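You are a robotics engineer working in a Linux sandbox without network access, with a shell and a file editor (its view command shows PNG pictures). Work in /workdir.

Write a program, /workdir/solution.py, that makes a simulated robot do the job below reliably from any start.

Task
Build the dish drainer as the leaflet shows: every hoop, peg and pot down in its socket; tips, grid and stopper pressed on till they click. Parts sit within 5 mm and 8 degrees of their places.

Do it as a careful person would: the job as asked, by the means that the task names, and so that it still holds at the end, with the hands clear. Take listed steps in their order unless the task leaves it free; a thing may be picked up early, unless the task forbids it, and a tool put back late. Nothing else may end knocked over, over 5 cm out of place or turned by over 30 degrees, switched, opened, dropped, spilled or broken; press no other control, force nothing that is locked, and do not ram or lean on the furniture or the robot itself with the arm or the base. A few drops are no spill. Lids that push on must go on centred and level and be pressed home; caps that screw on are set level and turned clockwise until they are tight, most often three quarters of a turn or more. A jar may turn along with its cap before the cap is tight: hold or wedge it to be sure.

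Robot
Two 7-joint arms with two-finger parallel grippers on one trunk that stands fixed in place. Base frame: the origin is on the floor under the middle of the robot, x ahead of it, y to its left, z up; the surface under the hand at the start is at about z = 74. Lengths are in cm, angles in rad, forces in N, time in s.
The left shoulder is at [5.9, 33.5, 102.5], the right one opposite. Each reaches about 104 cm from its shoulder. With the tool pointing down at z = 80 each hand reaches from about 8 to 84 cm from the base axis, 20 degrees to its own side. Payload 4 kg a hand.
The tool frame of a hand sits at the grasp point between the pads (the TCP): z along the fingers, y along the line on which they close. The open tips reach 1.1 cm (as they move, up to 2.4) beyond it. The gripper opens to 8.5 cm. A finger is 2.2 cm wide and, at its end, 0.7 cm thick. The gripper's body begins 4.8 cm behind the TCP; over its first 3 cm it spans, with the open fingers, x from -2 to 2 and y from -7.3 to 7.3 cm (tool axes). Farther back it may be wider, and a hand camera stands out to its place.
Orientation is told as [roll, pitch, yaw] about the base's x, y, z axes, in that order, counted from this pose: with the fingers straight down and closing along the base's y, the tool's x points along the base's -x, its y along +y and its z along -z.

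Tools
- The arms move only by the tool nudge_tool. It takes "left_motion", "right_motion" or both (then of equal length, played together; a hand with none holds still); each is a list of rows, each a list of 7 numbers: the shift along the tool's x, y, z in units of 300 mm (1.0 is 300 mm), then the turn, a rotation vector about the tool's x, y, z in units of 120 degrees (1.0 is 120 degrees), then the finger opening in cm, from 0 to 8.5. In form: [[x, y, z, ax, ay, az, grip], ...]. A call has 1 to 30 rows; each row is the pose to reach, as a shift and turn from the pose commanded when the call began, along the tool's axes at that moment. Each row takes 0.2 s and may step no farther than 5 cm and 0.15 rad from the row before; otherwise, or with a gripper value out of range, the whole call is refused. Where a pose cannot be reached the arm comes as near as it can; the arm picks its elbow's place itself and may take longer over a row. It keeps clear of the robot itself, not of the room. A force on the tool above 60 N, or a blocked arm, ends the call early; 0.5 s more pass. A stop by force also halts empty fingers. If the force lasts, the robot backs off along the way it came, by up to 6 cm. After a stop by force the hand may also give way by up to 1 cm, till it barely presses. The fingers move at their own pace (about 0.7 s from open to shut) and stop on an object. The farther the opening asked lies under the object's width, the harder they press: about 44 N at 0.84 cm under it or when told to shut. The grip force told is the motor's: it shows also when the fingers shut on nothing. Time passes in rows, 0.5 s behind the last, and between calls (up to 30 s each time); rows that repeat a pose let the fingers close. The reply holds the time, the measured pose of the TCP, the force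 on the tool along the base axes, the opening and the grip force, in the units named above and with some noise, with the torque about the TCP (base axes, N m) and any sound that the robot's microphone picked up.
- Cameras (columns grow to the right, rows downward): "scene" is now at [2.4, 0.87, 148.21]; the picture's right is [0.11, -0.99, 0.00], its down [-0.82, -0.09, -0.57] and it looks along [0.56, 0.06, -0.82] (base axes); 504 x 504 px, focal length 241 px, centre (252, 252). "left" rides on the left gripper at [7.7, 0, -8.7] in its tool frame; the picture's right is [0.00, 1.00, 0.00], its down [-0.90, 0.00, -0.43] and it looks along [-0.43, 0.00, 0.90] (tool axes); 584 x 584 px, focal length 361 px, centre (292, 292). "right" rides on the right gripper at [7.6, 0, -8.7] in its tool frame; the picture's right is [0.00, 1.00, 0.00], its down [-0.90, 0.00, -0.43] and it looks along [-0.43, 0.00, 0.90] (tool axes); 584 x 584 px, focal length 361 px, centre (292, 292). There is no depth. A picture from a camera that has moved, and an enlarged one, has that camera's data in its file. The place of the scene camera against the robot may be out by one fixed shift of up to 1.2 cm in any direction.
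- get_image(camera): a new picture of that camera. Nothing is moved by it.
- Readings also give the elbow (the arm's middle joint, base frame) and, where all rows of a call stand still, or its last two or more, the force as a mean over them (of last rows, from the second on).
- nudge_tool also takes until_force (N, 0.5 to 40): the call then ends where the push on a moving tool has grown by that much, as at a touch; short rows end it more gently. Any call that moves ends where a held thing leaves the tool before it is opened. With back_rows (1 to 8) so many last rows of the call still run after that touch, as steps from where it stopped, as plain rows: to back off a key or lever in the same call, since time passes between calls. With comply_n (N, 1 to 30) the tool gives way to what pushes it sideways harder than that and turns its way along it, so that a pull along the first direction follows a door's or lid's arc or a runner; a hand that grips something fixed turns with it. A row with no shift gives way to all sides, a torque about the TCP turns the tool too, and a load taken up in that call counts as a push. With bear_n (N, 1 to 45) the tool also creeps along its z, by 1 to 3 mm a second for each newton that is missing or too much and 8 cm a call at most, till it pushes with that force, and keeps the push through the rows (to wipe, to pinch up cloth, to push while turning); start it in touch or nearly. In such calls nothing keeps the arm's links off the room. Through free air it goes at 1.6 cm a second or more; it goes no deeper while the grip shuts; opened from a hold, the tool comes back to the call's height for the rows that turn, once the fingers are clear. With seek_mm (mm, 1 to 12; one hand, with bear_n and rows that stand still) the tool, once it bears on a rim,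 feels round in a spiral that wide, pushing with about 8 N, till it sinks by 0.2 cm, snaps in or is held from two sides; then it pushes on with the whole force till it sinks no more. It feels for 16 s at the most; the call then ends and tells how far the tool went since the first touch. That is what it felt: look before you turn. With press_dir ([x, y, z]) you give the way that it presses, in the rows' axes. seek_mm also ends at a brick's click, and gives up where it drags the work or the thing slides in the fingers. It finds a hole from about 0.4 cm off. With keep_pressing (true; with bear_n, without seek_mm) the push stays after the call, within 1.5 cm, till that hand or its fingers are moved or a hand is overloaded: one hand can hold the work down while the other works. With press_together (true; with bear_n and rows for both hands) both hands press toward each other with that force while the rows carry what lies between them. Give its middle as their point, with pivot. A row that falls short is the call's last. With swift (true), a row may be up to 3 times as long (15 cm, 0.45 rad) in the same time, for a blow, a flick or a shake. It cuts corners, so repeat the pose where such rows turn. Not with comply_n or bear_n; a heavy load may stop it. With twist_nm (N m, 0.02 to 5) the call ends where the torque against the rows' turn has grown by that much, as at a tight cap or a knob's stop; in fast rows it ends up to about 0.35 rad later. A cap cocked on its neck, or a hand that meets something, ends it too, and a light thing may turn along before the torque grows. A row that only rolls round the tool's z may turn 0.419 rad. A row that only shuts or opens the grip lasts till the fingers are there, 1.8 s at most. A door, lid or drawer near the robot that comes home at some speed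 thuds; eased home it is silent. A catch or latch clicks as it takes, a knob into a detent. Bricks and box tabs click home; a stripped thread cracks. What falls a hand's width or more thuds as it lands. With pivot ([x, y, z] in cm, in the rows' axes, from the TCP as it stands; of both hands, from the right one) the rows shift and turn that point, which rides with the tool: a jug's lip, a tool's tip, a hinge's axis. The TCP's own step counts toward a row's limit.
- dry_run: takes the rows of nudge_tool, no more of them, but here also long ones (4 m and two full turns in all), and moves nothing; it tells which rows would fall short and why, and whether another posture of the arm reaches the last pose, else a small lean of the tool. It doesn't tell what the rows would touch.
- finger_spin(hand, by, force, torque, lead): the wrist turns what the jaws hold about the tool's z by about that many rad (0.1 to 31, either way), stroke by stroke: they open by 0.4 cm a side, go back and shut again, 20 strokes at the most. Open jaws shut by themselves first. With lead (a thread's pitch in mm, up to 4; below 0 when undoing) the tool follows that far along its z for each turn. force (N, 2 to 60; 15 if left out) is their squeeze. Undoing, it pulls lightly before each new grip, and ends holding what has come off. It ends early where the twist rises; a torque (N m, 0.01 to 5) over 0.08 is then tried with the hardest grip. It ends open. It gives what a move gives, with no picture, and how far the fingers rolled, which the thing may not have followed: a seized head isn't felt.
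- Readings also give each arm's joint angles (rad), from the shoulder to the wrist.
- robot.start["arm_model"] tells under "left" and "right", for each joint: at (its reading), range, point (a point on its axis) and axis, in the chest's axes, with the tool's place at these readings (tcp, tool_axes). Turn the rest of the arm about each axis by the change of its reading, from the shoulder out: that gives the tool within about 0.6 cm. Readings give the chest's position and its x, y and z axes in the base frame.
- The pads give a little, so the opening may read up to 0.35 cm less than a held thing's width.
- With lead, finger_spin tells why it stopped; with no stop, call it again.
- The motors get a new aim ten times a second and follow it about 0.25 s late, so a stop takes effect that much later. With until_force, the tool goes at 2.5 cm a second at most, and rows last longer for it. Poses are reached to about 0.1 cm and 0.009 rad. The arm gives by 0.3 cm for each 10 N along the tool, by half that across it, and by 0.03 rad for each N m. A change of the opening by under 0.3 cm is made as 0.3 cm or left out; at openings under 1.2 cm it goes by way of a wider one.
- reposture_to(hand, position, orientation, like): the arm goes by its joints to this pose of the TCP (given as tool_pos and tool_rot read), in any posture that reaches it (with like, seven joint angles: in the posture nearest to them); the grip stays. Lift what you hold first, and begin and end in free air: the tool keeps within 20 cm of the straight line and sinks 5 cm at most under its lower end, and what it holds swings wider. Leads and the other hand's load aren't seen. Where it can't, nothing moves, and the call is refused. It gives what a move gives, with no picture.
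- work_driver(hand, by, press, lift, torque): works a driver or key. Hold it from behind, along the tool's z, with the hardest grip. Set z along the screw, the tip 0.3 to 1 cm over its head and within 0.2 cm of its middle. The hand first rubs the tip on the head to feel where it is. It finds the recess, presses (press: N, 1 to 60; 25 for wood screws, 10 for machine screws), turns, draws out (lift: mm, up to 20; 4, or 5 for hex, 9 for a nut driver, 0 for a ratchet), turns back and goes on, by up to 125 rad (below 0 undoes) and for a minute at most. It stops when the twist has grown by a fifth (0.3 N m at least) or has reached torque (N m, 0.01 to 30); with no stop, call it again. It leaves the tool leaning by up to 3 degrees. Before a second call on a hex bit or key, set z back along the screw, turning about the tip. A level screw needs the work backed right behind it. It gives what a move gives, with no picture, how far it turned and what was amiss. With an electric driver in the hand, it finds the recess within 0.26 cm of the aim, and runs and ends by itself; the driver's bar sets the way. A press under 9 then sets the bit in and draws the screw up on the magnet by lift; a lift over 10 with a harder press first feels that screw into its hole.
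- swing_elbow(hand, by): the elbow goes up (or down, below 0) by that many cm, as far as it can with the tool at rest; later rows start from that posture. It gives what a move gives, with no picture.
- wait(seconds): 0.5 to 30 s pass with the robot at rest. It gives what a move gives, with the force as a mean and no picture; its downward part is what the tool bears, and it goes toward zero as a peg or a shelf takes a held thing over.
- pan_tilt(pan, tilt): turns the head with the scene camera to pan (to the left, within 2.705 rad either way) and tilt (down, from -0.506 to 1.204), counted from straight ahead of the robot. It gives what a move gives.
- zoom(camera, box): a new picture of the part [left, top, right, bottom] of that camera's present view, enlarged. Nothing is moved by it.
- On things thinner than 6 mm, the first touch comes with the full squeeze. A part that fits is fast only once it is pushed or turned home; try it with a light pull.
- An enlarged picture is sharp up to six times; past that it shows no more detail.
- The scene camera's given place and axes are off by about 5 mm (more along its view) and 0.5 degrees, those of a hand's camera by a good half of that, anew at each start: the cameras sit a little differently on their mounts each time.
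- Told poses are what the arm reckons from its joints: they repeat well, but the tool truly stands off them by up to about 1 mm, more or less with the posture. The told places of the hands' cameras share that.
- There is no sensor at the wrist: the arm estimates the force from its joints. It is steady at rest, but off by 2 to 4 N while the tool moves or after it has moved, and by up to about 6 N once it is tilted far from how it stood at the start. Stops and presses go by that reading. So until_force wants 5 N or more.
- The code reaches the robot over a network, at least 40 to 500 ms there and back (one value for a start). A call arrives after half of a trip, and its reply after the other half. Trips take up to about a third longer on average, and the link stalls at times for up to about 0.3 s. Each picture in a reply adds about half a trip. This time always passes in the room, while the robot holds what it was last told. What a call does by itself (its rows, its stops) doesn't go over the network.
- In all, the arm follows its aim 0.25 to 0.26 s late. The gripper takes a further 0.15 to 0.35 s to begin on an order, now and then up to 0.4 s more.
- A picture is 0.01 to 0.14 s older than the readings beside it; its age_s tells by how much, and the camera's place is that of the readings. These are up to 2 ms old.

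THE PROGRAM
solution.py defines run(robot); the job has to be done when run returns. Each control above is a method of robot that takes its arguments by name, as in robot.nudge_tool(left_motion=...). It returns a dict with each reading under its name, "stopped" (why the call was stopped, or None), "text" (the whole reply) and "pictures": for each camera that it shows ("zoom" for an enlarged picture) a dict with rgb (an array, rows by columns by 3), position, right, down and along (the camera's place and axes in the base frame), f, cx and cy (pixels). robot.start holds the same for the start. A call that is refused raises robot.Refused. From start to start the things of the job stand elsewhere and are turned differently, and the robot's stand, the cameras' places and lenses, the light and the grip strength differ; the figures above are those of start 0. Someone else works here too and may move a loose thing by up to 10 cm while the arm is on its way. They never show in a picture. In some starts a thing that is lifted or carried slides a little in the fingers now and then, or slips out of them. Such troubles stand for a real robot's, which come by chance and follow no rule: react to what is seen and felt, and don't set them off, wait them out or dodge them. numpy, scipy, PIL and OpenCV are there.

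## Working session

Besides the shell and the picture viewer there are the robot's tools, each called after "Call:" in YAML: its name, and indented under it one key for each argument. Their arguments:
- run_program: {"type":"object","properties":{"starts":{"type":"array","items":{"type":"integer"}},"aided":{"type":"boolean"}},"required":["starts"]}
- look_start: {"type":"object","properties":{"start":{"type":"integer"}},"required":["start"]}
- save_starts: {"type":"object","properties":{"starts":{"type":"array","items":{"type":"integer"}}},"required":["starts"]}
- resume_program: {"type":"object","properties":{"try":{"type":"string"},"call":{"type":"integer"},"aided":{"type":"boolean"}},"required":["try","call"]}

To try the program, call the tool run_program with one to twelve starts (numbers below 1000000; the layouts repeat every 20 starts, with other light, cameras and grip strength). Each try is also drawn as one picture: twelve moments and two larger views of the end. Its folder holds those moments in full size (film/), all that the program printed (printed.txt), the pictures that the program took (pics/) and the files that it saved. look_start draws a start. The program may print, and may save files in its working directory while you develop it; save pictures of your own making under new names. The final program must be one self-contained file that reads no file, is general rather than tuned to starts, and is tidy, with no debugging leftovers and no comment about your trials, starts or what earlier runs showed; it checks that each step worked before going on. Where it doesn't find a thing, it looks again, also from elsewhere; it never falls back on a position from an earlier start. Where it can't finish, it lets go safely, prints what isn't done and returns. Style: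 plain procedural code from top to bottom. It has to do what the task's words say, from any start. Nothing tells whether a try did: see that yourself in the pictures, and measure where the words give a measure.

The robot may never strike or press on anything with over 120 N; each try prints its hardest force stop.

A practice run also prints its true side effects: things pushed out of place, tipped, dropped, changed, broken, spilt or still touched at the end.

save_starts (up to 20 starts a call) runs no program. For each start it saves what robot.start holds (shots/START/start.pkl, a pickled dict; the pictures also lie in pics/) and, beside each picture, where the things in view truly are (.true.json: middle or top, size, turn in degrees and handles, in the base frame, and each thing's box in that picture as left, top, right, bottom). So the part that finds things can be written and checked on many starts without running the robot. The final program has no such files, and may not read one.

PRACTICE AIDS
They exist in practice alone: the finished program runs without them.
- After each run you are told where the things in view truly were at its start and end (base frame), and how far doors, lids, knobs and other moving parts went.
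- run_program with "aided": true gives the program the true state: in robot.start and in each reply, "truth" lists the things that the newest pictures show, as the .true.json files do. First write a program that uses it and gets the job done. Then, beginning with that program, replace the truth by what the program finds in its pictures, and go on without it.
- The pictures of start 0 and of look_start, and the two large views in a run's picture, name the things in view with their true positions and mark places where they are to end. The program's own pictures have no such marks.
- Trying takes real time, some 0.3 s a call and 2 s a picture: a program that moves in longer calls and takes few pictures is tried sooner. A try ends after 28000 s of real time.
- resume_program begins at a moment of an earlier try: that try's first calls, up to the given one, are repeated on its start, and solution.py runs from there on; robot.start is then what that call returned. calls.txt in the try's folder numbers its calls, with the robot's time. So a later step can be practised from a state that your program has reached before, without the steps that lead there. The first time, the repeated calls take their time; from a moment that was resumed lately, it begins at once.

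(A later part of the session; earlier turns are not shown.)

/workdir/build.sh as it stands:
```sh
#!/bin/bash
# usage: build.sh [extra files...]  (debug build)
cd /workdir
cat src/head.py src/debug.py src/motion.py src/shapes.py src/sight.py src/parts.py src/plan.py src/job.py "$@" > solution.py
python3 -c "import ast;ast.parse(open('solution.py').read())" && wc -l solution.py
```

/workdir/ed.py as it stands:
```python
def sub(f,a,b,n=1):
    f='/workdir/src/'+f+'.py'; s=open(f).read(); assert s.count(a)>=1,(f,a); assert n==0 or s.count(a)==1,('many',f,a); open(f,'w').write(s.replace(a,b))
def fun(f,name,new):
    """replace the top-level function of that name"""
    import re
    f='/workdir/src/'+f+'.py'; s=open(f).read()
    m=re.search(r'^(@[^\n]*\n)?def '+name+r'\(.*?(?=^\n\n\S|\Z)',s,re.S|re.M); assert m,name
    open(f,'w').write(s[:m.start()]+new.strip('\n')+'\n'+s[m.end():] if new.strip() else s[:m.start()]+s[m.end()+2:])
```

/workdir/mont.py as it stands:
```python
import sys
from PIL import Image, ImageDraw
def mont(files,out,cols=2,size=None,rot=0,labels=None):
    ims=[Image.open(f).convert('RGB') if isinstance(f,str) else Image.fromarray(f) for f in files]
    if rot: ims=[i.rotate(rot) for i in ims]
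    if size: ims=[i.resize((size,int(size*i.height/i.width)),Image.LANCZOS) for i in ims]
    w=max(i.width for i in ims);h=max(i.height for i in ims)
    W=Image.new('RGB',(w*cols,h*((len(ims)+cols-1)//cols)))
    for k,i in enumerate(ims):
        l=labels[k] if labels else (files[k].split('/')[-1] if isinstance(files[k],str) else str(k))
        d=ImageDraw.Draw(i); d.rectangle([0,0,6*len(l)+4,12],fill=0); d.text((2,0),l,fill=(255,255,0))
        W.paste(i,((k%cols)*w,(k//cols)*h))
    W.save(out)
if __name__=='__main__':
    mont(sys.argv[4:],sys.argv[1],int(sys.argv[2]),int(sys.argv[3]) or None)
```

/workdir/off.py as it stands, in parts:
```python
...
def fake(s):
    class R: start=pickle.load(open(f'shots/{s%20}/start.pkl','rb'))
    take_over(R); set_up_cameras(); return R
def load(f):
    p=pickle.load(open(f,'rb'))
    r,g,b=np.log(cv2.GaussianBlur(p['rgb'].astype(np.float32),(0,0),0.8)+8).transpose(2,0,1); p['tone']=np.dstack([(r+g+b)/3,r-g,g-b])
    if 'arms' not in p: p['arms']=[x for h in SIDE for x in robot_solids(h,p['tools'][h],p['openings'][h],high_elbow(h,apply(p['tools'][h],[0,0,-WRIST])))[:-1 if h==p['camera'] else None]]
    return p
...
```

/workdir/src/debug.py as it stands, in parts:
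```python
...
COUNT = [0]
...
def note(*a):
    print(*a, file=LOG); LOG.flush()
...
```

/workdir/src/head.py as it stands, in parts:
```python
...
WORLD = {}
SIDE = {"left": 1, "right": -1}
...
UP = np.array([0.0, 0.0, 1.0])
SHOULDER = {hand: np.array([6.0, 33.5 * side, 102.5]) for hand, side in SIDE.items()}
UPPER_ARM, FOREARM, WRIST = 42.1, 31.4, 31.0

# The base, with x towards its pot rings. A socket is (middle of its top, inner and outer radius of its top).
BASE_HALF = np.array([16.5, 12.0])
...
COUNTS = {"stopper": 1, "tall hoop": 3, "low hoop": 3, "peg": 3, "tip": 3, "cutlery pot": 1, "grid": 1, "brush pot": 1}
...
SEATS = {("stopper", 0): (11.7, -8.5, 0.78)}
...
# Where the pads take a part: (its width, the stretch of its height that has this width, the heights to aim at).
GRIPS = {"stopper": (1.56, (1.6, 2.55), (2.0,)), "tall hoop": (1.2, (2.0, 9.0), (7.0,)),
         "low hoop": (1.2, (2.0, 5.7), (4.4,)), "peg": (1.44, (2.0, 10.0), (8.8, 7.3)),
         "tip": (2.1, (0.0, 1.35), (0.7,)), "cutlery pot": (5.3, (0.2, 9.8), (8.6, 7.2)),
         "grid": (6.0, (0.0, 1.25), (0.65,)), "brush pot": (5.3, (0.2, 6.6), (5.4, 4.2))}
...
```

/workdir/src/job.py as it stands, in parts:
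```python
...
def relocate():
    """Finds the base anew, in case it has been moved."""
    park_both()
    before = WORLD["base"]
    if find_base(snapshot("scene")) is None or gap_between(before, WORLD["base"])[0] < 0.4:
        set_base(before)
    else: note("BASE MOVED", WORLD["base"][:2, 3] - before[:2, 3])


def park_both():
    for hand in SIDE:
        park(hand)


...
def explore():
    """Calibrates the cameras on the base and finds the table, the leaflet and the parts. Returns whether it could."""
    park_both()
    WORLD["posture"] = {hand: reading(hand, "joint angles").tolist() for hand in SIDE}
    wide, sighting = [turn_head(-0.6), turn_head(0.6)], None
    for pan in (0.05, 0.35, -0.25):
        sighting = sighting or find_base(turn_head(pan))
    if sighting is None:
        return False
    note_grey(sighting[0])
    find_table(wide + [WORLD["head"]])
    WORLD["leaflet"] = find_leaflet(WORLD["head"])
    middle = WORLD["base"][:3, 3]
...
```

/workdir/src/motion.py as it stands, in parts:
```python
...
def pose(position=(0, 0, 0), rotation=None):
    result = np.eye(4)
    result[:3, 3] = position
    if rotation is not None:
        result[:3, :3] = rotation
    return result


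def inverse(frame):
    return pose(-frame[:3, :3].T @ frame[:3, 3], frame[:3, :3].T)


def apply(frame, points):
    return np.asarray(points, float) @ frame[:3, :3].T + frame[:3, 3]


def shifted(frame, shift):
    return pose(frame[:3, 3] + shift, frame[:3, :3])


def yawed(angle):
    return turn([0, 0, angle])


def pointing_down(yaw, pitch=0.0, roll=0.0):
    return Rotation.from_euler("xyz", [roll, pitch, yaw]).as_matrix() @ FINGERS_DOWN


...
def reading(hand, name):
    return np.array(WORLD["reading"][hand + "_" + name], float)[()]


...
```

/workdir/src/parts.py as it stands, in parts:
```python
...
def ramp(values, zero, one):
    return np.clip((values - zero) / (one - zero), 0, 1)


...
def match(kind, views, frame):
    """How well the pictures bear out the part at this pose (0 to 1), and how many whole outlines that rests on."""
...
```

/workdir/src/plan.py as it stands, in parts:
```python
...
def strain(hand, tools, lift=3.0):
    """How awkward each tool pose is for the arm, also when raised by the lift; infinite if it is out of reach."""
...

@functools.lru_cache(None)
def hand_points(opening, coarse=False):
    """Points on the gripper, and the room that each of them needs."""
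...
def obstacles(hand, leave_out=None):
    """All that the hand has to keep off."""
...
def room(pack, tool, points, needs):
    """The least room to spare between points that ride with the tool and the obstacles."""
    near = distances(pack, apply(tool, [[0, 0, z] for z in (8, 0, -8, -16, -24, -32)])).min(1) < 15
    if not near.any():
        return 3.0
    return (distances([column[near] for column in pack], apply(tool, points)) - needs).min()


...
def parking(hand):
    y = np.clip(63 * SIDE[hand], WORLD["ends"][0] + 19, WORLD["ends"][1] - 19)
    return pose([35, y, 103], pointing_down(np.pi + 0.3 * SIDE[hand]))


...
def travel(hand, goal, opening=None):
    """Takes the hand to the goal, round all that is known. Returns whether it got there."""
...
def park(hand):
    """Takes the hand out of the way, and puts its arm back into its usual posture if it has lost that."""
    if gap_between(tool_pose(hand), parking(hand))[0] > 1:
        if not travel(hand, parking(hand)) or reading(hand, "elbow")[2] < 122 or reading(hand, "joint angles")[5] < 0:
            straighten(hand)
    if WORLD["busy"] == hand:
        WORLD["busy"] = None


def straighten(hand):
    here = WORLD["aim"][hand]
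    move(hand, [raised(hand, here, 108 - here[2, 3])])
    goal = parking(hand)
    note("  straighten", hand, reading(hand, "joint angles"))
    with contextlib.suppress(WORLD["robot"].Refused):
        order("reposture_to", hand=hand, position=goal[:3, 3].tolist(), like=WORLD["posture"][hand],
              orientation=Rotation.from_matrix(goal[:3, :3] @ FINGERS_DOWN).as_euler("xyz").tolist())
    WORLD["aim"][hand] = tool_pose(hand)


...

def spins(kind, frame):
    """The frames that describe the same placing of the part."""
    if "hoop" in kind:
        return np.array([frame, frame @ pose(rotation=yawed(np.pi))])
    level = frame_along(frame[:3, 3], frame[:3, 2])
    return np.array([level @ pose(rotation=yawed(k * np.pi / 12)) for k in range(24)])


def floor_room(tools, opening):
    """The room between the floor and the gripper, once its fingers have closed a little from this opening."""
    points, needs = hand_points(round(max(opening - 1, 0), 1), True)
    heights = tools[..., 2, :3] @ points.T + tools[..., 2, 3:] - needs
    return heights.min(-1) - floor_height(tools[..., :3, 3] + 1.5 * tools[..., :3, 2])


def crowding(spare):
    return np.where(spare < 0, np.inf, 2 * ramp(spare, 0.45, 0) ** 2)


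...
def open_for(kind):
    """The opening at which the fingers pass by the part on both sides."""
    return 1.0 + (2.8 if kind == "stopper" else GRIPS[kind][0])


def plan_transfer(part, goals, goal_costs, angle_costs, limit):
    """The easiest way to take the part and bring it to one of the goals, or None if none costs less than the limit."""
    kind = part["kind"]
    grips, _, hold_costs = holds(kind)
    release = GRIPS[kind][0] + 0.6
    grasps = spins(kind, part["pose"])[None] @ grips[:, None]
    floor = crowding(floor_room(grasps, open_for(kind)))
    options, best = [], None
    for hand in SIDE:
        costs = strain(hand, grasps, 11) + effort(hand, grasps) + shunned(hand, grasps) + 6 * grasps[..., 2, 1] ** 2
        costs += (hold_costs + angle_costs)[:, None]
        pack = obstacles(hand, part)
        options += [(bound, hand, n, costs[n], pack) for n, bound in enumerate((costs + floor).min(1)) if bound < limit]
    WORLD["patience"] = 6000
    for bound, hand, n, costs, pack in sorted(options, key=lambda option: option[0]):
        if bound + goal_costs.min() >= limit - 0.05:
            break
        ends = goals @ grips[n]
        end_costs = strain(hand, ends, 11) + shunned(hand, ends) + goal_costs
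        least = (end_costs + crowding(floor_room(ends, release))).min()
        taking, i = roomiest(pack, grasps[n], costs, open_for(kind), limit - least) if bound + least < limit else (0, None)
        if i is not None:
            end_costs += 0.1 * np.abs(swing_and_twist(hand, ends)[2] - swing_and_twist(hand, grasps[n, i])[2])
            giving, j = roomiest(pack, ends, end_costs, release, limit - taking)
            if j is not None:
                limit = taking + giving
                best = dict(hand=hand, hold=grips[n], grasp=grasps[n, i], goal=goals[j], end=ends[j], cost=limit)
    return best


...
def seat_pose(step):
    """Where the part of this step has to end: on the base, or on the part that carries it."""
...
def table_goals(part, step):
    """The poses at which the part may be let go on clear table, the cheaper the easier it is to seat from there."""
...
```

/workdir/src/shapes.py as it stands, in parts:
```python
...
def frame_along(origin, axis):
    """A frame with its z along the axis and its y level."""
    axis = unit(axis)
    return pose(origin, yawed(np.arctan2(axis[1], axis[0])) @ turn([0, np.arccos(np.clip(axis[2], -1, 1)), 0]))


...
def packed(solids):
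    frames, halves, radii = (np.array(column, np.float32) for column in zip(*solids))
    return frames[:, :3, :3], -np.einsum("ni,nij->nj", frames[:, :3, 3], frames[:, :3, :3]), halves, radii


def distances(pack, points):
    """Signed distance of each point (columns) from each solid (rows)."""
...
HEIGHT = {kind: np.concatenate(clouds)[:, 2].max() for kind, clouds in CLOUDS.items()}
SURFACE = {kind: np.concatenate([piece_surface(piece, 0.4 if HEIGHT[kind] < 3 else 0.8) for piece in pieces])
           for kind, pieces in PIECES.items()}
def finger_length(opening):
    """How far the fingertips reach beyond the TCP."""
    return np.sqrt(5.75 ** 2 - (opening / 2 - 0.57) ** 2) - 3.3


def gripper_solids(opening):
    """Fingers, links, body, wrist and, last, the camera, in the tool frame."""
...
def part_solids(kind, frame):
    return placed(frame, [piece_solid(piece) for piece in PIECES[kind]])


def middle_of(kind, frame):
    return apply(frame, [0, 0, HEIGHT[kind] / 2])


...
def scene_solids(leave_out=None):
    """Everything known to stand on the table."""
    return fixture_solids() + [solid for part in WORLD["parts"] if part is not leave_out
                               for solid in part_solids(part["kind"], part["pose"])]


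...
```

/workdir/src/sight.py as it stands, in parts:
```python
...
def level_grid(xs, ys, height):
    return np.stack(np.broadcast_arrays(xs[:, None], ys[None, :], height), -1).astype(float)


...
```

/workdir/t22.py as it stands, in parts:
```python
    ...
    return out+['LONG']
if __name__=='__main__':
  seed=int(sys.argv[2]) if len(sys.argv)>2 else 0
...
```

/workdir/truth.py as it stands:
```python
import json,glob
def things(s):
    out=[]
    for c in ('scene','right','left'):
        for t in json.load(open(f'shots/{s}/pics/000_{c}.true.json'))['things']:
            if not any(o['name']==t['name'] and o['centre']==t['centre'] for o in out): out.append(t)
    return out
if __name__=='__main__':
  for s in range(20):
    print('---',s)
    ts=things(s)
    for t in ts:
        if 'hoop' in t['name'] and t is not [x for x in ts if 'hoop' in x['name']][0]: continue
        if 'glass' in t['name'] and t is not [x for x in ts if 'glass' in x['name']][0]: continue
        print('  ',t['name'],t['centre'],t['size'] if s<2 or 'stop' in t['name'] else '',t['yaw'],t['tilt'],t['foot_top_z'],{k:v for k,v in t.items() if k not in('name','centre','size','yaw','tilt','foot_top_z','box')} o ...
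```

View /workdir/v/m.png

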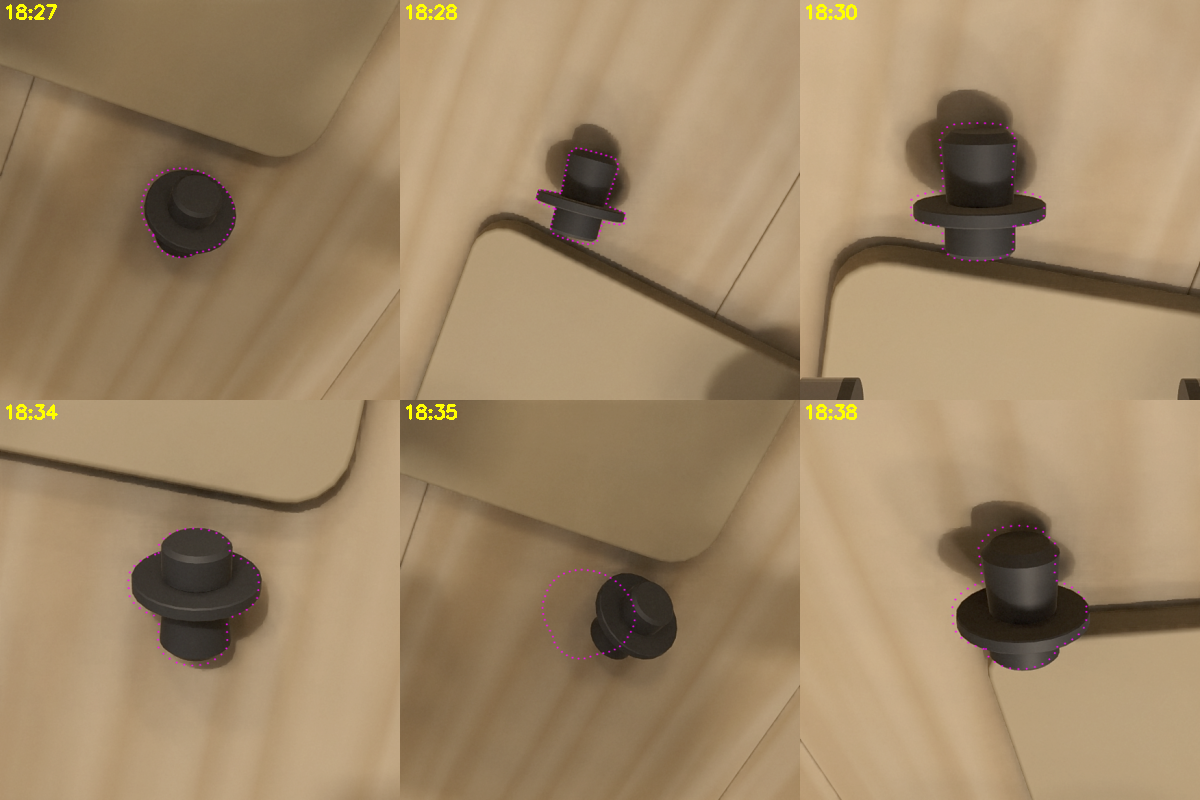

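```bash
cd /workdir && f() { sed 's/  */ /g; s/ q \[[^]]*\]//; s/array//g' | cut -c1-175; }; grep -B7 -A1 "LOST" runs/017_start3/log.txt | f; echo; grep -h "  held" runs/01[67]_start*/log.txt | awk '{print}' | python3 -c "
import sys,re
for l in sys.stdin:
    m=re.findall(r'\[([^\]]*)\]',l); v=[float(x) for x in m[1].split()]
    if abs(v[2])>.3 or abs(v[0])>.4: print(l.strip()[:120])
"; echo; grep -B8 -A3 "straighten" runs/017_start7/log.txt | sed 's/  */ /g' | cut -c1-230 | head -24
```

```text
 . 543.0 r [ 56.14 -29.98 94.44] e [ 0.03 0.04 -0.01] [-3. 1. -2.] F [-0.8, -1.4, -0.4] op 6.28 
PIC 117 right
before grasp cutlery pot [-0.02 -0.01 -0. ] 0.78 1.0 T [ 0.02 0.05 -0.01] tilt 0/0
 . 544.3 r [ 56.05 -30.07 87.41] e [-0.07 -0.02 -0.04] [-3. 2. 3.] F [-0.6, 0.6, 0.4] op 6.28 
 . 546.3 r [ 56.1 -30.09 84.37] e [-0.02 -0.04 -0.08] [-3. 2. 3.] F [-1.3, 1.6, -0.1] op 6.28 {'until_force': 9} 
 . 548.3 r [ 56.1 -30.09 84.37] e [-0.01 -0.03 -0.06] [-2. 2. 2.] F [-1.4, 1.6, 0.0] op 5.24 
 . 550.0 r [ 56.08 -30.07 87.4 ] e [-0.03 -0. -0.01] [-0. -1. 2.] F [0.8, -0.6, 0.3] op 4.16 row 4 (right hand): the held thing left the tool; the commanded 
LOST cutlery pot [ 56.08 -30.08 82.72]
== ('cutlery pot', 0) 1 550.0

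held cutlery pot [0.87, 0.83, 0.77] [-0.45 -0.02  0.03] 0.04 T [ 0.05 -0.01 -0.07] tilt 2/2
held low hoop [0.74, 0.75, 0.69] [-0.09  0.01 -0.57] 0.0 T [ 0.13  0.05 -0.07] tilt 0/0

 elbow left [ -7.18 -12.59 4.28] [-2. -4.9 0.52] 2.4 [-0.02 -0.03 0. ] 
 . 6.9 l [ 42.6 41.12 103.01] e [ 0.1 -0.01 -0.04] [ 0. -5. -1.] F [0.1, -0.4, -0.6] op 8.53 q [-0.24 0.18 -0.02 1.71 0. 1.25 1.51] 
 . 10.4 l [ 35. 61.01 102.99] e [ 0. 0.01 -0.01] [-3. 3. -2.] F [-0.1, -0.5, 0.0] op 8.53 q [-0.49 0.25 0.37 1.63 -0.09 1.28 0.57] 
 elbow right [ -2.14 -14.01 3.28] [-0.36 -6.03 0.59] 2.3 [ 0. -0.01 0.02] 
 . 16.2 r [ 42.87 -44.93 101.5 ] e [ 1.43 3.11 -0.35] [ -1. -1. 398.] F [-0.3, 0.6, 1.6] op 8.53 q [ 0.47 1.17 2.19 1.74 -1.01 2.05 -3.06] ['right hand out of reach, approached as far as the arm can: r']
 . 17.4 r [ 42.71 -44.89 102.55] e [-0.16 0.04 -5.45] [ 0. -10. 9.] F [0.6, -1.5, 0.3] op 8.53 q [ 0.47 1.15 2.2 1.72 -1. 2.05 -3.05] ['right hand out of reach, approached as far as the arm can: r']
 straighten right [ 0.47 1.15 2.2 1.72 -1. 2.05 -3.05]
PIC 1 scene
PIC 2 scene
PIC 3 scene
```

```bash
cd /workdir && python3 - <<'EOF'
import pickle,numpy as np
np.set_printoptions(suppress=True,linewidth=200,precision=2)
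for s in (0,3,7,9,14):
    st=pickle.load(open(f'shots/{s}/start.pkl','rb'))
    print(s,*[f"{h} {np.array(st[h+'_tool_pos']).round()} {np.array(st[h+'_joint angles'])}" for h in ('left','right')])
print([np.round(j['range'],2).tolist() for j in st['arm_model']['right']['joints']] if 'joints' in st['arm_model']['right'] else st['arm_model']['right'])
EOF
head -14 runs/017_start7/calls.txt | tr '\n' ';'; echo; grep "^ \.\|elbow\|straighten" runs/017_start7/log.txt | sed -n '4,40p' | grep " r \|right" | sed 's/  */ /g; s/ e \[.* q / q /' | cut -c1-130 | head -20; for s in 2 3 6 10 11 12 13 16 18; do grep "^ \. .* r " runs/017_start$s/log.txt | head -2 | tail -1 | sed 's/  */ /g; s/ e \[.* q / q /' | cut -c1-100; done
```

```text
0 left [ 49.  24. 105.] [-0.13  0.36 -0.5   1.44  0.17  1.39  2.77] right [ 45. -11. 108.] [ 0.2   0.36 -0.47  1.35  0.16  1.47  2.48]
3 left [ 44.  14. 108.] [ 0.15  0.29 -0.42  1.43  0.12  1.45  2.56] right [ 48. -25. 104.] [-0.56  0.58 -1.25  1.5   0.55  1.46  2.44]
7 left [ 51.  18. 103.] [-0.27  0.64 -1.09  1.35  0.56  1.48  2.36] right [ 49. -33. 101.] [ 0.76  0.5   1.18  1.63 -0.47  1.33 -2.66]
9 left [ 46.  30. 105.] [-0.74  0.48 -1.26  1.57  0.46  1.42  2.59] right [ 43. -16. 109.] [-0.12  0.33 -0.78  1.42  0.23  1.49  2.48]
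14 left [ 48.  25. 104.] [-0.1   0.34 -0.41  1.49  0.14  1.34  2.82] right [ 50. -21. 100.] [-0.33  0.58 -0.99  1.5   0.49  1.32  2.44]
{'at': [-0.33406, 0.58102, -0.98681, 1.50482, 0.49061, 1.32052, 2.44276], 'range': [[-3.05433, 3.05433], [-2.19911, 2.19911], [-3.05433, 3.05433], [0.03491, 2.53073], [-3.05433, 3.05433], [-2.04204, 2.04204], [-3.05433, 3.05433]], 'point': [[6.0, -33.0, -12.84], [5.82, -33.51, 0.0], [16.53, -37.9, 17.58], [27.13, -41.21, 35.46], [42.28, -27.73, 30.61], [50.13, -21.11, 27.99], [50.11, -21.07, 11.25]], 'axis': [[0.0, 0.0, 1.0], [0.3279, 0.9447, 0.0], [-0.5186, 0.18, -0.8359], [-0.478, 0.7496, 0.458], [-0.7416, -0.6237, 0.2469], [-0.6434, 0.7656, 0.0015], [0.0003, -0.0017, 1.0]], 'slides': [False, False, False, False, False, False, False], 'tcp': [50.11, -21.04, -2.96], 'tool_axes': [[-1.0, 0.0, 0.0003], [0.0, 1.0, 0.0017], [-0.0003, 0.0017, -1.0]]}
1 2.4 s swing_elbow;2 6.9 s nudge_tool;3 10.4 s nudge_tool;4 12.7 s swing_elbow;5 16.2 s nudge_tool;6 17.4 s nudge_tool;7 26.4 s reposture_to;8 28.2 s pan_tilt;9 28.8 s get_image;10 31.3 s pan_tilt;11 31.7 s get_image;12 33.7 s pan_tilt;13 34.2 s get_image;14 35.1 s zoom;
 elbow right [ -2.14 -14.01 3.28] [-0.36 -6.03 0.59] 2.3 [ 0. -0.01 0.02] 
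 . 16.2 r [ 42.87 -44.93 101.5 ] q [ 0.47 1.17 2.19 1.74 -1.01 2.05 -3.06] ['right hand out of reach, approached as far as the arm
 . 17.4 r [ 42.71 -44.89 102.55] q [ 0.47 1.15 2.2 1.72 -1. 2.05 -3.05] ['right hand out of reach, approached as far as the arm ca
 straighten right [ 0.47 1.15 2.2 1.72 -1. 2.05 -3.05]
 . 39.5 r [ 35.02 -63.01 102.94] q [ 1.46 -0.82 1.46 1.6 0.81 1.63 -0.28] 
 elbow right [10.33 21.6 11.4 ] [3.33 3.63 0.55] 3.1 [ 0.02 -0.01 0.03] 
 . 86.5 r [ 46.46 -30.33 104.1 ] q [ 2.25 -0.4 2.03 1.63 0.2 1.31 0.92] 
 elbow right [-0.8 10.49 1.91] [-0. 3.97 0.31] 2.1 [-0.04 0.03 0.07] 
 . 91.8 r [ 56.12 -3.15 105.08] q [ 3.07 -0.7 2.23 1.12 0.31 1.35 1.66] 
 elbow right [-5.57 8.94 2.7 ] [-5.49 8.99 2.72] 1.9 [-0.08 0.02 0.07] 
 . 96.4 r [55.29 0. 97.28] q [ 3.06 -0.76 2.03 1.46 0.79 1.05 0.46] 
 elbow right [-10.48 11.81 5.35] [-10.47 11.81 5.35] 1.9 [-0.05 0.07 0.05] 
 . 100.9 r [ 54.01 -6.04 100.11] q [ 2.8 -0.51 2.08 1.75 0.52 0.7 -0.2 ] 
 elbow right [-6.63 10.63 2.71] [-4.46 7.82 1.39] 1.7 [-0.01 0. 0.04] 
 . 105.0 r [ 53.04 -10.45 102.08] q [ 2.66 -0.29 2.25 1.91 -0.06 0.49 -0.28] 
 . 108.5 r [57.19 -5.61 98.35] q [ 3.06 -0.61 2.34 1.46 0.44 0.96 -1.55] 
 elbow right [-5.23 8.62 2.02] [-5.25 8.6 1.96] 2.1 [-0.05 -0.01 -0.02] 
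 . 113.4 r [ 52.23 -37.73 109.13] q [ 2.21 -0.2 2.22 1.62 0.16 1.1 -1.18] 
 . 116.6 r [ 56.14 -28.39 109.11] q [ 2.62 -0.42 2.1 1.43 0.6 1.34 -0.82] 
 . 119.0 r [ 59.08 -21.5 109.15] q [ 2.93 -0.62 2.07 1.19 0.84 1.61 -0.34] 
 . 15.6 r [ 35.01 -61.03 103.05] q [-0.56 0.25 0.27 1.63 -0.07 1.27 0.55] 
 . 15.3 r [ 34.96 -61.05 103.01] q [-0.56 0.25 0.28 1.63 -0.07 1.27 0.55] 
 . 13.3 r [ 35. -61.02 102.97] q [-0.72 0.25 0.07 1.62 -0.02 1.27 0.5 ] 
 . 17.0 r [ 34.93 -61. 103. ] q [-0.62 0.24 0.19 1.64 -0.05 1.26 0.52] 
 . 16.1 r [ 35.01 -61.01 102.96] q [-0.43 0.26 0.44 1.64 -0.12 1.28 0.59] 
 . 15.8 r [ 34.96 -61.05 103.02] q [-0.54 0.25 0.3 1.63 -0.07 1.27 0.55] 
 . 15.3 r [ 35. -60.97 102.99] q [-0.62 0.25 0.2 1.63 -0.05 1.28 0.52] 
 . 16.7 r [ 35.01 -61.02 102.95] q [-0.44 0.26 0.43 1.63 -0.11 1.28 0.59] 
 . 15.9 r [ 35.03 -61.02 102.99] q [-0.52 0.25 0.32 1.63 -0.09 1.27 0.56] 
```

```bash
cd /workdir && python3 - <<'EOF'
from ed import *
s=open('src/plan.py').read()
a=s.index('@functools.lru_cache(None)\ndef holds(kind):'); b=s.index('def spins(kind, frame):')
s=s[:a]+'''def pinches(kind, bar, stretch, heights, angles, sideways, depths):
    """Yields tool poses that pinch a stretch of the bar's z axis, with their angle to it and a cost for a poor bite."""
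    width, length = GRIPS[kind][0], stretch[1] - stretch[0]
    reach, gripper = finger_length(width), packed(gripper_solids(width + 0.3))
    axis = np.linspace([0, 0, stretch[0]], [0, 0, stretch[1]], 80)
    for height, angle, across, depth in itertools.product(heights, np.radians(angles), sideways, depths):
        rotation = pointing_down(0, angle)
        tool = pose([0, 0, height] - rotation @ [across, 0, reach - depth], rotation)
        x, _, z = apply(inverse(tool), axis).T
        bite = length * np.mean((np.abs(x) < 1.0) * (z > reach - 3.6) * ramp(reach - z, 0.1, 0.5))
        if bite > 0.3 and distances(gripper, apply(inverse(bar @ tool), SURFACE[kind])).min() > 0.1:
            cost = 2.5 * ramp(bite, min(0.65 * length, 2.0), 0.3) + 0.6 * abs(across) + 0.2 * (height != heights[0])
            yield bar @ tool, angle, cost


@functools.lru_cache(None)
def holds(kind):
    """The ways to hold a part: the tool's pose in the part's frame, its angle to the part's axis, and a cost.

    Holds that only serve to move the part to a better place are given the angle pi."""
    width, stretch, heights = GRIPS[kind]
    stem = pose([0, 4.5 * ("hoop" in kind), 0])
    found = [(tool, angle, cost + 3 * ("hoop" in kind)) for tool, angle, cost in pinches(
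        kind, stem, stretch, heights, range(-170, 181, 10), (0, -0.35, 0.35, -0.7, 0.7), (0.3, 0.45, 0.6, 1.0))]
    spare = {"stopper": [(stem, (0.1, 0.85), (0.5,))], "peg": [(stem, stretch, (3, 4.5, 6))]}.get(kind, [])
    if "hoop" in kind:
        for angle, depth in itertools.product(np.radians(range(-40, 41, 10)), (0.3, 0.6, 0.9, 1.6)):
            rotation = yawed(np.pi / 2) @ pointing_down(0, angle)
            tool = pose([0, 0, HEIGHT[kind] - 0.6] - rotation[:, 2] * (finger_length(width) - depth), rotation)
            found.append((tool, angle, 1.5 * ramp(depth, 1.6, 0.0) ** 2))
        top = frame_along([0, 0, HEIGHT[kind] - 0.6], [0, 1, 0])
        for roll in np.radians(range(0, 180, 30)):
            spare += [(stem @ pose(rotation=yawed(roll)), stretch, np.linspace(2.8, stretch[1] - 0.5, 4)),
                      (top @ pose(rotation=yawed(roll)), (-2.6, 2.6), (0, -1.8, 1.8))]
    for bar, stretch, heights in spare:
        found += [(tool, np.pi, cost + 3 + 3 * abs(bar[0, 0] * bar[0, 1])) for tool, _, cost in pinches(
            kind, bar, stretch, heights, range(-170, 181, 20), (0,), (0.4, 0.9))]
    return [np.array(column) for column in zip(*found)]


'''+s[b:]
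open('src/plan.py','w').write(s)
sub('head','"stopper": (1.56, (1.6, 2.55), (2.0,))','"stopper": (1.56, (1.6, 2.55), (2.0, 2.35))')
sub('head','UPPER_ARM, FOREARM, WRIST = 42.1, 31.4, 31.0\n','UPPER_ARM, FOREARM, WRIST = 42.1, 31.4, 31.0\nELBOW_UP_POSTURE = [-0.5, 0.25, 0.35, 1.6, -0.1, 1.3, 0.55]\n')
sub('plan','like=WORLD["posture"][hand]','like=ELBOW_UP_POSTURE')
sub('plan','''        if not travel(hand, parking(hand)) or reading(hand, "elbow")[2] < 122 or reading(hand, "joint angles")[5] < 0:
''','''        if not travel(hand, parking(hand)) or np.abs(reading(hand, "joint angles") - ELBOW_UP_POSTURE).max() > 1.5:
''')
sub('motion','''    WORLD["posture"] = {hand: reading(hand, "joint angles").tolist() for hand in SIDE}
''','')
sub('job','''    park_both()
    WORLD["posture"] = {hand: reading(hand, "joint angles").tolist() for hand in SIDE}
''','''    for hand in SIDE:
        if reading(hand, "joint angles")[6] < -1.5:
            straighten(hand)
        park(hand)
''')
EOF
python3 - <<'EOF'
import re,glob,numpy as np
Q=[]
for f in glob.glob('/workdir/runs/01[67]_start*/log.txt'):
    if 'start7' in f: continue
    for l in open(f):
        m=re.match(r' \. \S+ (.) \[\s*(\S+)\s+(\S+)\s+(\S+?)\s*\].* q \[([^\]]*)\]',l)
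        if m and abs(float(m[2])-35)<.3 and abs(float(m[4])-103)<.3 and abs(float(m[3]))>55: Q.append([float(x) for x in m[5].split()])
Q=np.array(Q); print(len(Q),Q.min(0),Q.max(0))
EOF
OMP_NUM_THREADS=1 python3 - <<'EOF'
exec(open('off.py').read())
for k in COUNTS:
    t=time.time(); h=holds(k); print(k,len(h[0]),round(time.time()-t,1),end='; ')
EOF
(OMP_NUM_THREADS=1 python3 t22.py 'range(0,20,2)' > v/t22a.txt 2>&1 & OMP_NUM_THREADS=1 python3 t22.py 'range(1,20,2)' > v/t22b.txt 2>&1; wait); cat v/t22a.txt v/t22b.txt > v/t22.txt; wc -l v/t22.txt; grep "NOWAY\|LONG\|Error" v/t22.txt
```

```text
97 [-0.85  0.19 -0.07  1.58 -0.32  1.25  0.48] [-0.11  0.38  0.99  1.72  0.02  1.34  0.84]
stopper 316 0.2; tall hoop 1227 0.3; low hoop 1170 0.3; peg 1374 0.1; tip 720 0.1; cutlery pot 1110 0.2; grid 720 0.2; brush pot 1420 0.2; 164 v/t22.txt
0 ('tall hoop', 0) floor 0.8 tilt 90 [54. 33.] NOWAY 4s
2 ('stopper', 0) floor 0.8 tilt 180 [ 45. -34.] NOWAY 0s
2 ('low hoop', 1) floor 0.0 tilt 90 [31. 19.] d6 d5 d5 d5 d5 d5 d5 LONG 7s
2 ('low hoop', 2) floor 0.0 tilt 90 [34. 19.] d7 d5 d5 d5 d5 d5 d5 LONG 8s
2 ('tip', 2) floor 0.7 tilt 180 [32. -3.] NOWAY 11s
4 ('low hoop', 0) floor 0.8 tilt 90 [30. 35.] NOWAY 1s
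8 ('tall hoop', 0) floor 0.8 tilt 90 [43. 32.] NOWAY 3s
8 ('tall hoop', 2) floor 0.8 tilt 90 [52. 30.] NOWAY 4s
8 ('tip', 2) floor 0.7 tilt 135 [41. -4.] NOWAY 2s
10 ('tall hoop', 0) floor 0.8 tilt 90 [62. 22.] NOWAY 3s
10 ('low hoop', 0) floor 0.8 tilt 90 [58. 21.] NOWAY 2s
10 ('low hoop', 1) floor 0.7 tilt 90 [55. -3.] NOWAY 1s
12 ('tall hoop', 1) floor 0.8 tilt 90 [43. 28.] NOWAY 3s
12 ('tall hoop', 2) floor 0.8 tilt 90 [43. 35.] NOWAY 3s
14 ('tall hoop', 2) floor 0.8 tilt 90 [43. 36.] NOWAY 3s
14 ('low hoop', 1) floor 0.8 tilt 90 [54. 37.] NOWAY 1s
16 ('tall hoop', 0) floor 0.8 tilt 90 [77. 31.] NOWAY 3s
16 ('low hoop', 1) floor 0.7 tilt 90 [59. 11.] NOWAY 1s
18 ('stopper', 0) floor 0.0 tilt 180 [ 77. -45.] NOWAY 0s
3 ('tip', 0) floor 0.0 tilt 135 [66. -0.] NOWAY 2s
3 ('tip', 2) floor 0.7 tilt 180 [49. -2.] NOWAY 12s
7 ('low hoop', 2) floor 0.8 tilt 90 [60. 29.] d6 d5 d5 d5 d5 d5 d5 LONG 17s
9 ('low hoop', 0) floor 0.8 tilt 90 [48. 39.] NOWAY 1s
9 ('peg', 0) floor 0.0 tilt 90 [36. -7.] NOWAY 12s
11 ('stopper', 0) floor 0.8 tilt 180 [ 47. -18.] NOWAY 0s
15 ('grid', 0) floor 0.7 tilt 0 [45.  6.] NOWAY 9s
17 ('low hoop', 2) floor 0.7 tilt 90 [50.  9.] NOWAY 2s
17 ('tip', 2) floor 0.0 tilt 90 [ 45. -17.] NOWAY 1s
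19 ('low hoop', 0) floor 0.8 tilt 90 [53. 30.] NOWAY 1s
19 ('tip', 0) floor 0.7 tilt 90 [44.  1.] NOWAY 2s
```

```bash
cd /workdir && cat > t23.py <<'EOF'
"""top views of the NOWAY cases"""
exec(open('t22.py').read().split("if __name__")[0])
def restore_case(f):
    s,step,state=pickle.load(open(f,'rb')); fake(s); WORLD.update(state); WORLD.update(unexplored=False); WORLD['aim']={h:parking(h) for h in SIDE}
    part=next(p for p in WORLD['parts'] if p['kind']==step[0] and p['place'] is None); return s,step,part
if __name__=='__main__':
    ims=[]
    for n in sys.argv[1:]:
        s,step,part=restore_case(f'v/noway_{n}_0.pkl'); c=middle_of(part['kind'],part['pose']); g=level_grid(c[0]+np.linspace(14,-14,250),c[1]+np.linspace(14,-14,250),0).reshape(-1,3); H=np.zeros(len(g)); M=np.zeros(len(g),bool)
        near=[x for x in scene_solids(part) if distances(packed([x]),[c]).min()<20]
        for z in np.arange(.3,13,.5):
            H[distances(packed(near),g+[0,0,74+z]).min(0)<0]=z; M|=distances(packed(part_solids(part['kind'],part['pose'])),g+[0,0,74+z]).min(0)<0
        im=cv2.applyColorMap((np.sqrt(H/13)*255).astype(np.uint8).reshape(250,250),cv2.COLORMAP_VIRIDIS); im[M.reshape(250,250)]=(0,0,255); cv2.putText(im,n,(3,14),0,.5,(255,255,255),1); ims.append(np.pad(im,((1,1),(1,1),(0,0))))
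    ims+=[ims[0]*0]*(-len(ims)%5); cv2.imwrite('v/m.png',np.vstack([np.hstack(ims[i:i+5]) for i in range(0,len(ims),5)]))
EOF
python3 t23.py 0_tallhoop0 4_lowhoop0 8_tallhoop2 10_tallhoop0 12_tallhoop2 14_lowhoop1 10_lowhoop1 16_lowhoop1 17_lowhoop2 19_lowhoop0 2_tip2 8_tip2 3_tip0 3_tip2 9_peg0 15_grid0 17_tip2 19_tip0 2_stopper0 18_stopper0
```

```text
(no output)
```

View /workdir/v/m.png

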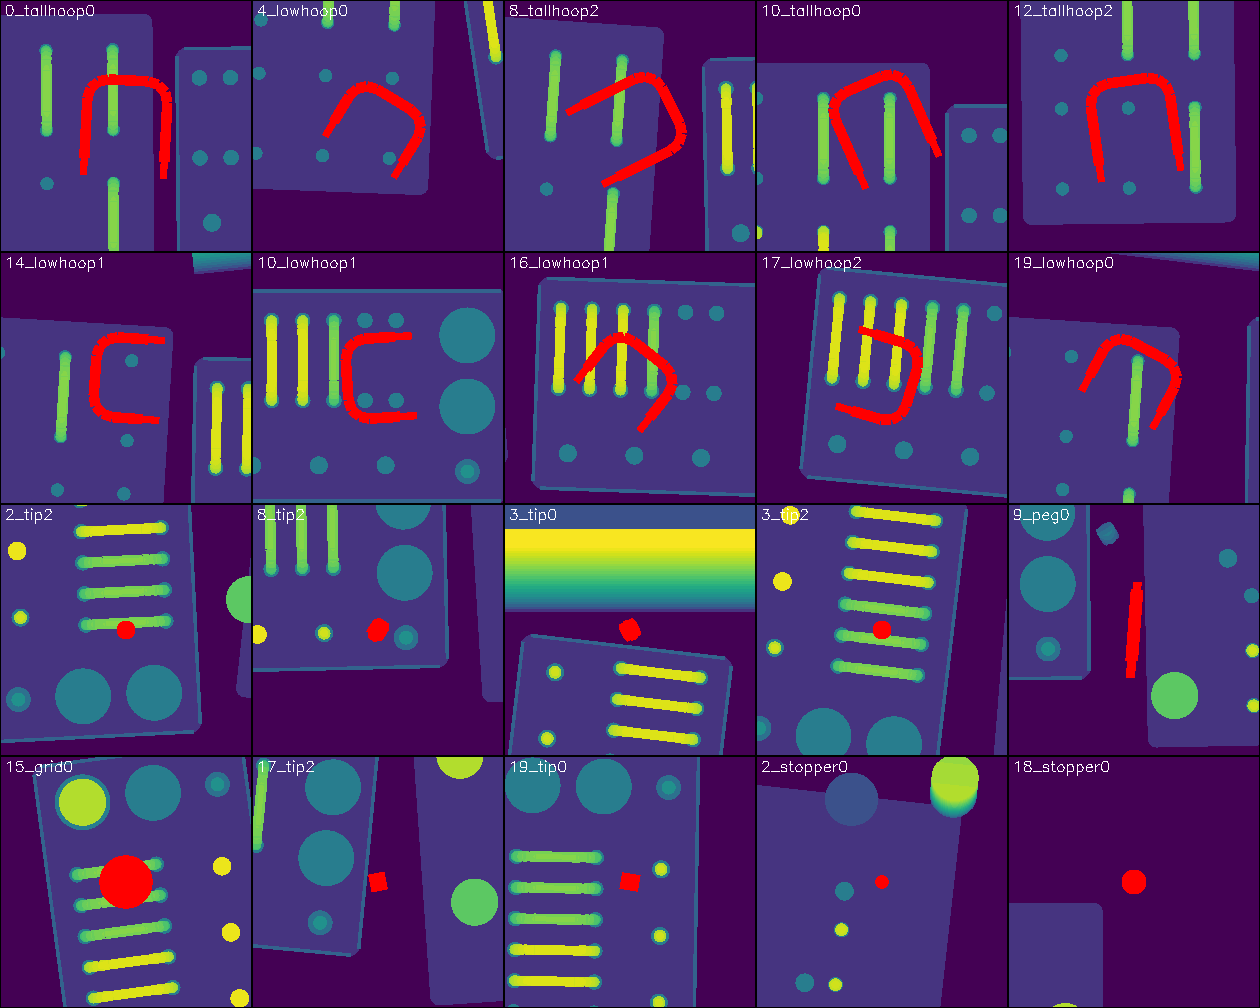

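```bash
cd /workdir && OMP_NUM_THREADS=1 python3 - <<'EOF'
exec(open('t23.py').read().split("if __name__=='__main__':\n    ims")[0])
for n in ('4_lowhoop0','12_tallhoop2','18_stopper0','9_peg0'):
    s,step,part=restore_case(f'v/noway_{n}_0.pkl'); kind=part['kind']
    goals,gc=table_goals(part,step); w=plan_transfer(part,goals,gc,0.0,25); print(n,'patience',WORLD['patience'],'goals',len(goals),np.sort(gc)[:3],w and w['cost'])
    grips,ang,hc=holds(kind); grasps=spins(kind,part['pose'])[None]@grips[:,None]; fl=crowding(floor_room(grasps,open_for(kind)))
    for hand in SIDE:
        c=strain(hand,grasps,11)+6*grasps[...,2,1]**2+hc[:,None]+fl; pack=obstacles(hand,part); o=np.dstack(np.unravel_index(np.argsort(c.ravel()),c.shape))[0][:300]
        r=[(round(c[i,j],1),[round(float(room(pack,shifted(grasps[i,j],z*UP),*hand_points(round(open_for(kind),1)))),2) for z in (0,1.5,6)]) for i,j in o if c[i,j]<25]
        print('  ',hand,len(r),[x for x in r if min(x[1])>0][:2],r[:2])
EOF
```

```text
4_lowhoop0 patience 5997 goals 145 [0.   0.   0.58] None
   left 3 [] [(np.float64(7.5), [-0.83, -0.75, 0.35]), (np.float64(7.7), [-1.28, -0.92, -0.82])]
   right 17 [(np.float64(8.4), [0.07, 0.83, 4.57]), (np.float64(8.5), [0.22, 0.86, 4.72])] [(np.float64(8.4), [0.07, 0.83, 4.57]), (np.float64(8.4), [-1.28, -0.92, -0.82])]
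12_tallhoop2 patience 5975 goals 145 [0.   0.   0.05] None
   left 25 [] [(np.float64(5.0), [-0.6, -0.58, -0.14]), (np.float64(5.1), [-0.55, -0.44, -0.19])]
   right 4 [] [(np.float64(9.6), [-0.75, -0.81, -0.07]), (np.float64(10.0), [-0.73, -0.74, -0.05])]
18_stopper0 patience 6000 goals 481 [0. 0. 0.] None
   left 0 [] []
   right 0 [] []
9_peg0 patience 5787 goals 145 [0. 0. 0.] None
   left 176 [] [(np.float64(1.6), [-0.4, 0.9, 5.4]), (np.float64(1.8), [-0.4, 0.9, 5.4])]
   right 182 [] [(np.float64(1.2), [-0.4, 0.9, 5.4]), (np.float64(1.4), [-0.4, 0.9, 5.4])]
```

```bash
cd /workdir && python3 - <<'EOF'
from ed import *
s=open('src/plan.py').read()
a=s.index('    stem = pose([0, 4.5 * ("hoop" in kind), 0])'); b=s.index('    return [np.array(column) for column in zip(*found)]')
s=s[:a]+'''    stems = [pose([0, y, 0]) for y in ((-4.5, 4.5) if "hoop" in kind else (0,))]
    found = [(tool, angle, cost + 3 * ("hoop" in kind)) for stem in stems for tool, angle, cost in pinches(
        kind, stem, stretch, heights, range(-170, 181, 10), (0, -0.35, 0.35, -0.7, 0.7), (0.3, 0.45, 0.6, 1.0))]
    spare = {"stopper": [(pose(), (0, 0.85), (0.3,))], "peg": [(pose(), stretch, (2.8, 4.5, 6))]}.get(kind, [])
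    if "hoop" in kind:
        for angle, depth in itertools.product(np.radians(range(-40, 41, 10)), (0.3, 0.6, 0.9, 1.6)):
            rotation = yawed(np.pi / 2) @ pointing_down(0, angle)
            tool = pose([0, 0, HEIGHT[kind] - 0.6] - rotation[:, 2] * (finger_length(width) - depth), rotation)
            found.append((tool, angle, 1.5 * ramp(depth, 1.6, 0.0) ** 2))
        top = frame_along([0, 0, HEIGHT[kind] - 0.6], [0, 1, 0])
        for roll in [pose(rotation=yawed(k * np.pi / 6)) for k in range(12)]:
            spare += [(stems[0] @ roll, stretch, np.linspace(2.4, stretch[1] - 0.3, 4)), (top @ roll, (-2.6, 2.6), (0, 2))]
    for bar, stretch, heights in spare:
        found += [(tool, np.pi, cost + 3 + 3 * abs(bar[0, 0] * bar[0, 1])) for tool, _, cost in pinches(
            kind, bar, stretch, heights, range(-180, 180, 15), (0,), (0.15, 0.4, 0.9))]
'''+s[b:]
open('src/plan.py','w').write(s)
EOF
cat > drop.py <<'EOF'


DROPS = dict(rng=None, plan={}, count=DROPCOUNT, salt=DROPSALT, kinds=DROPKINDS)
CAP = 2300
_order, _install = order, install
def install(step):
    if DROPS['rng'] is None:
        rng = DROPS['rng'] = np.random.default_rng([DROPS['salt'], int(WORLD['robot'].start['pictures']['scene']['rgb'].sum())])
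        steps = [s for s in SEATS if s[0] in DROPS['kinds'] or not DROPS['kinds']]
        DROPS['plan'] = {steps[n]: rng.uniform(0, 1) for n in rng.permutation(len(steps))[:DROPS['count']]}
    DROPS['step'], DROPS['run'] = step, 0.0
    return _install(step)
def order(control, **arguments):
    held = WORLD['held']; share = DROPS['plan'].get(DROPS.get('step'))
    if control == 'nudge_tool' and held and share is not None and 'until_force' not in arguments and arguments[held['hand'] + '_motion'][0][6] == 0:
        key = held['hand'] + '_motion'; rows = arguments[key]
        if DROPS['run'] == 0: DROPS['length'] = 14 + np.linalg.norm((seat_pose(DROPS['step']) - held['part']['pose'])[:2, 3])
        path = DROPS['run'] + 1e-6 + np.cumsum(np.linalg.norm(np.diff(np.r_[[[0, 0, 0]], np.array(rows)[:, :3]], axis=0), axis=1)) * 30
        DROPS['run'] = path[-1]
        if path[-1] > 1 + share * DROPS['length']:
            n = int(np.argmax(path > 1 + share * DROPS['length'])); del DROPS['plan'][DROPS['step']]
            _order(control, **{key: rows[:n + 1]})
            _order(control, **{key: [[0] * 6 + [GRIPS[held['part']['kind']][0] + 1.7]] * 2})
            reply = _order(control, **{key: [[0] * 7] * 2})
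            note('FORCED DROP', held['part']['kind']); reply['stopped'] = 'the held thing left the tool'
            return reply
    return _order(control, **arguments)
EOF
cat > bd.sh <<'EOF'
#!/bin/bash
# bd.sh COUNT SALT '["tip"]' : debug build with forced drops
sed "s/DROPCOUNT/$1/; s/DROPSALT/$2/; s/DROPKINDS/${3:-[]}/" drop.py > v/drop_.py; ./build.sh v/drop_.py
EOF
chmod +x bd.sh
rm v/noway_*; (OMP_NUM_THREADS=1 python3 t22.py 'range(0,20,2)' > v/t22a.txt 2>&1 & OMP_NUM_THREADS=1 python3 t22.py 'range(1,20,2)' > v/t22b.txt 2>&1; wait); cat v/t22a.txt v/t22b.txt > v/t22.txt; wc -l v/t22.txt; grep "NOWAY\|LONG\|Error" v/t22.txt | cut -d' ' -f1-4,6,8- | tr '\n' ';'
```

```text
164 v/t22.txt
0 ('tall hoop', 0) 0.8 90 [54. 33.] NOWAY 6s;2 ('low hoop', 1) 0.0 90 [31. 19.] d7 d5 d5 d5 d5 d5 d5 LONG 14s;2 ('low hoop', 2) 0.0 90 [34. 19.] d6 d5 d5 d5 d5 d5 d5 LONG 16s;2 ('tip', 2) floor tilt [32. -3.] NOWAY 11s;8 ('tip', 2) floor tilt [41. -4.] NOWAY 2s;10 ('tall hoop', 0) 0.8 90 [62. 22.] NOWAY 4s;10 ('low hoop', 1) 0.7 90 [55. -3.] NOWAY 2s;12 ('tall hoop', 1) 0.8 90 [43. 28.] NOWAY 5s;14 ('tall hoop', 2) 0.8 90 [43. 36.] NOWAY 6s;14 ('low hoop', 1) 0.8 90 [54. 37.] NOWAY 2s;16 ('low hoop', 1) 0.7 90 [59. 11.] NOWAY 3s;18 ('stopper', 0) floor tilt [ 77. -45.] NOWAY 0s;3 ('tip', 0) floor tilt [66. -0.] NOWAY 2s;3 ('tip', 2) floor tilt [49. -2.] NOWAY 13s;7 ('low hoop', 2) 0.8 90 [60. 29.] d5 d5 d5 d5 d5 d5 d5 LONG 34s;9 ('low hoop', 0) 0.8 90 [48. 39.] NOWAY 1s;9 ('peg', 0) floor tilt [36. -7.] NOWAY 12s;15 ('grid', 0) floor tilt [45.  6.] NOWAY 10s;17 ('low hoop', 2) 0.7 90 [50.  9.] NOWAY 3s;17 ('tip', 2) floor tilt [ 45. -17.] NOWAY 1s;19 ('low hoop', 0) 0.8 90 [53. 30.] NOWAY 1s;19 ('tip', 0) floor tilt [44.  1.] NOWAY 2s;
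```

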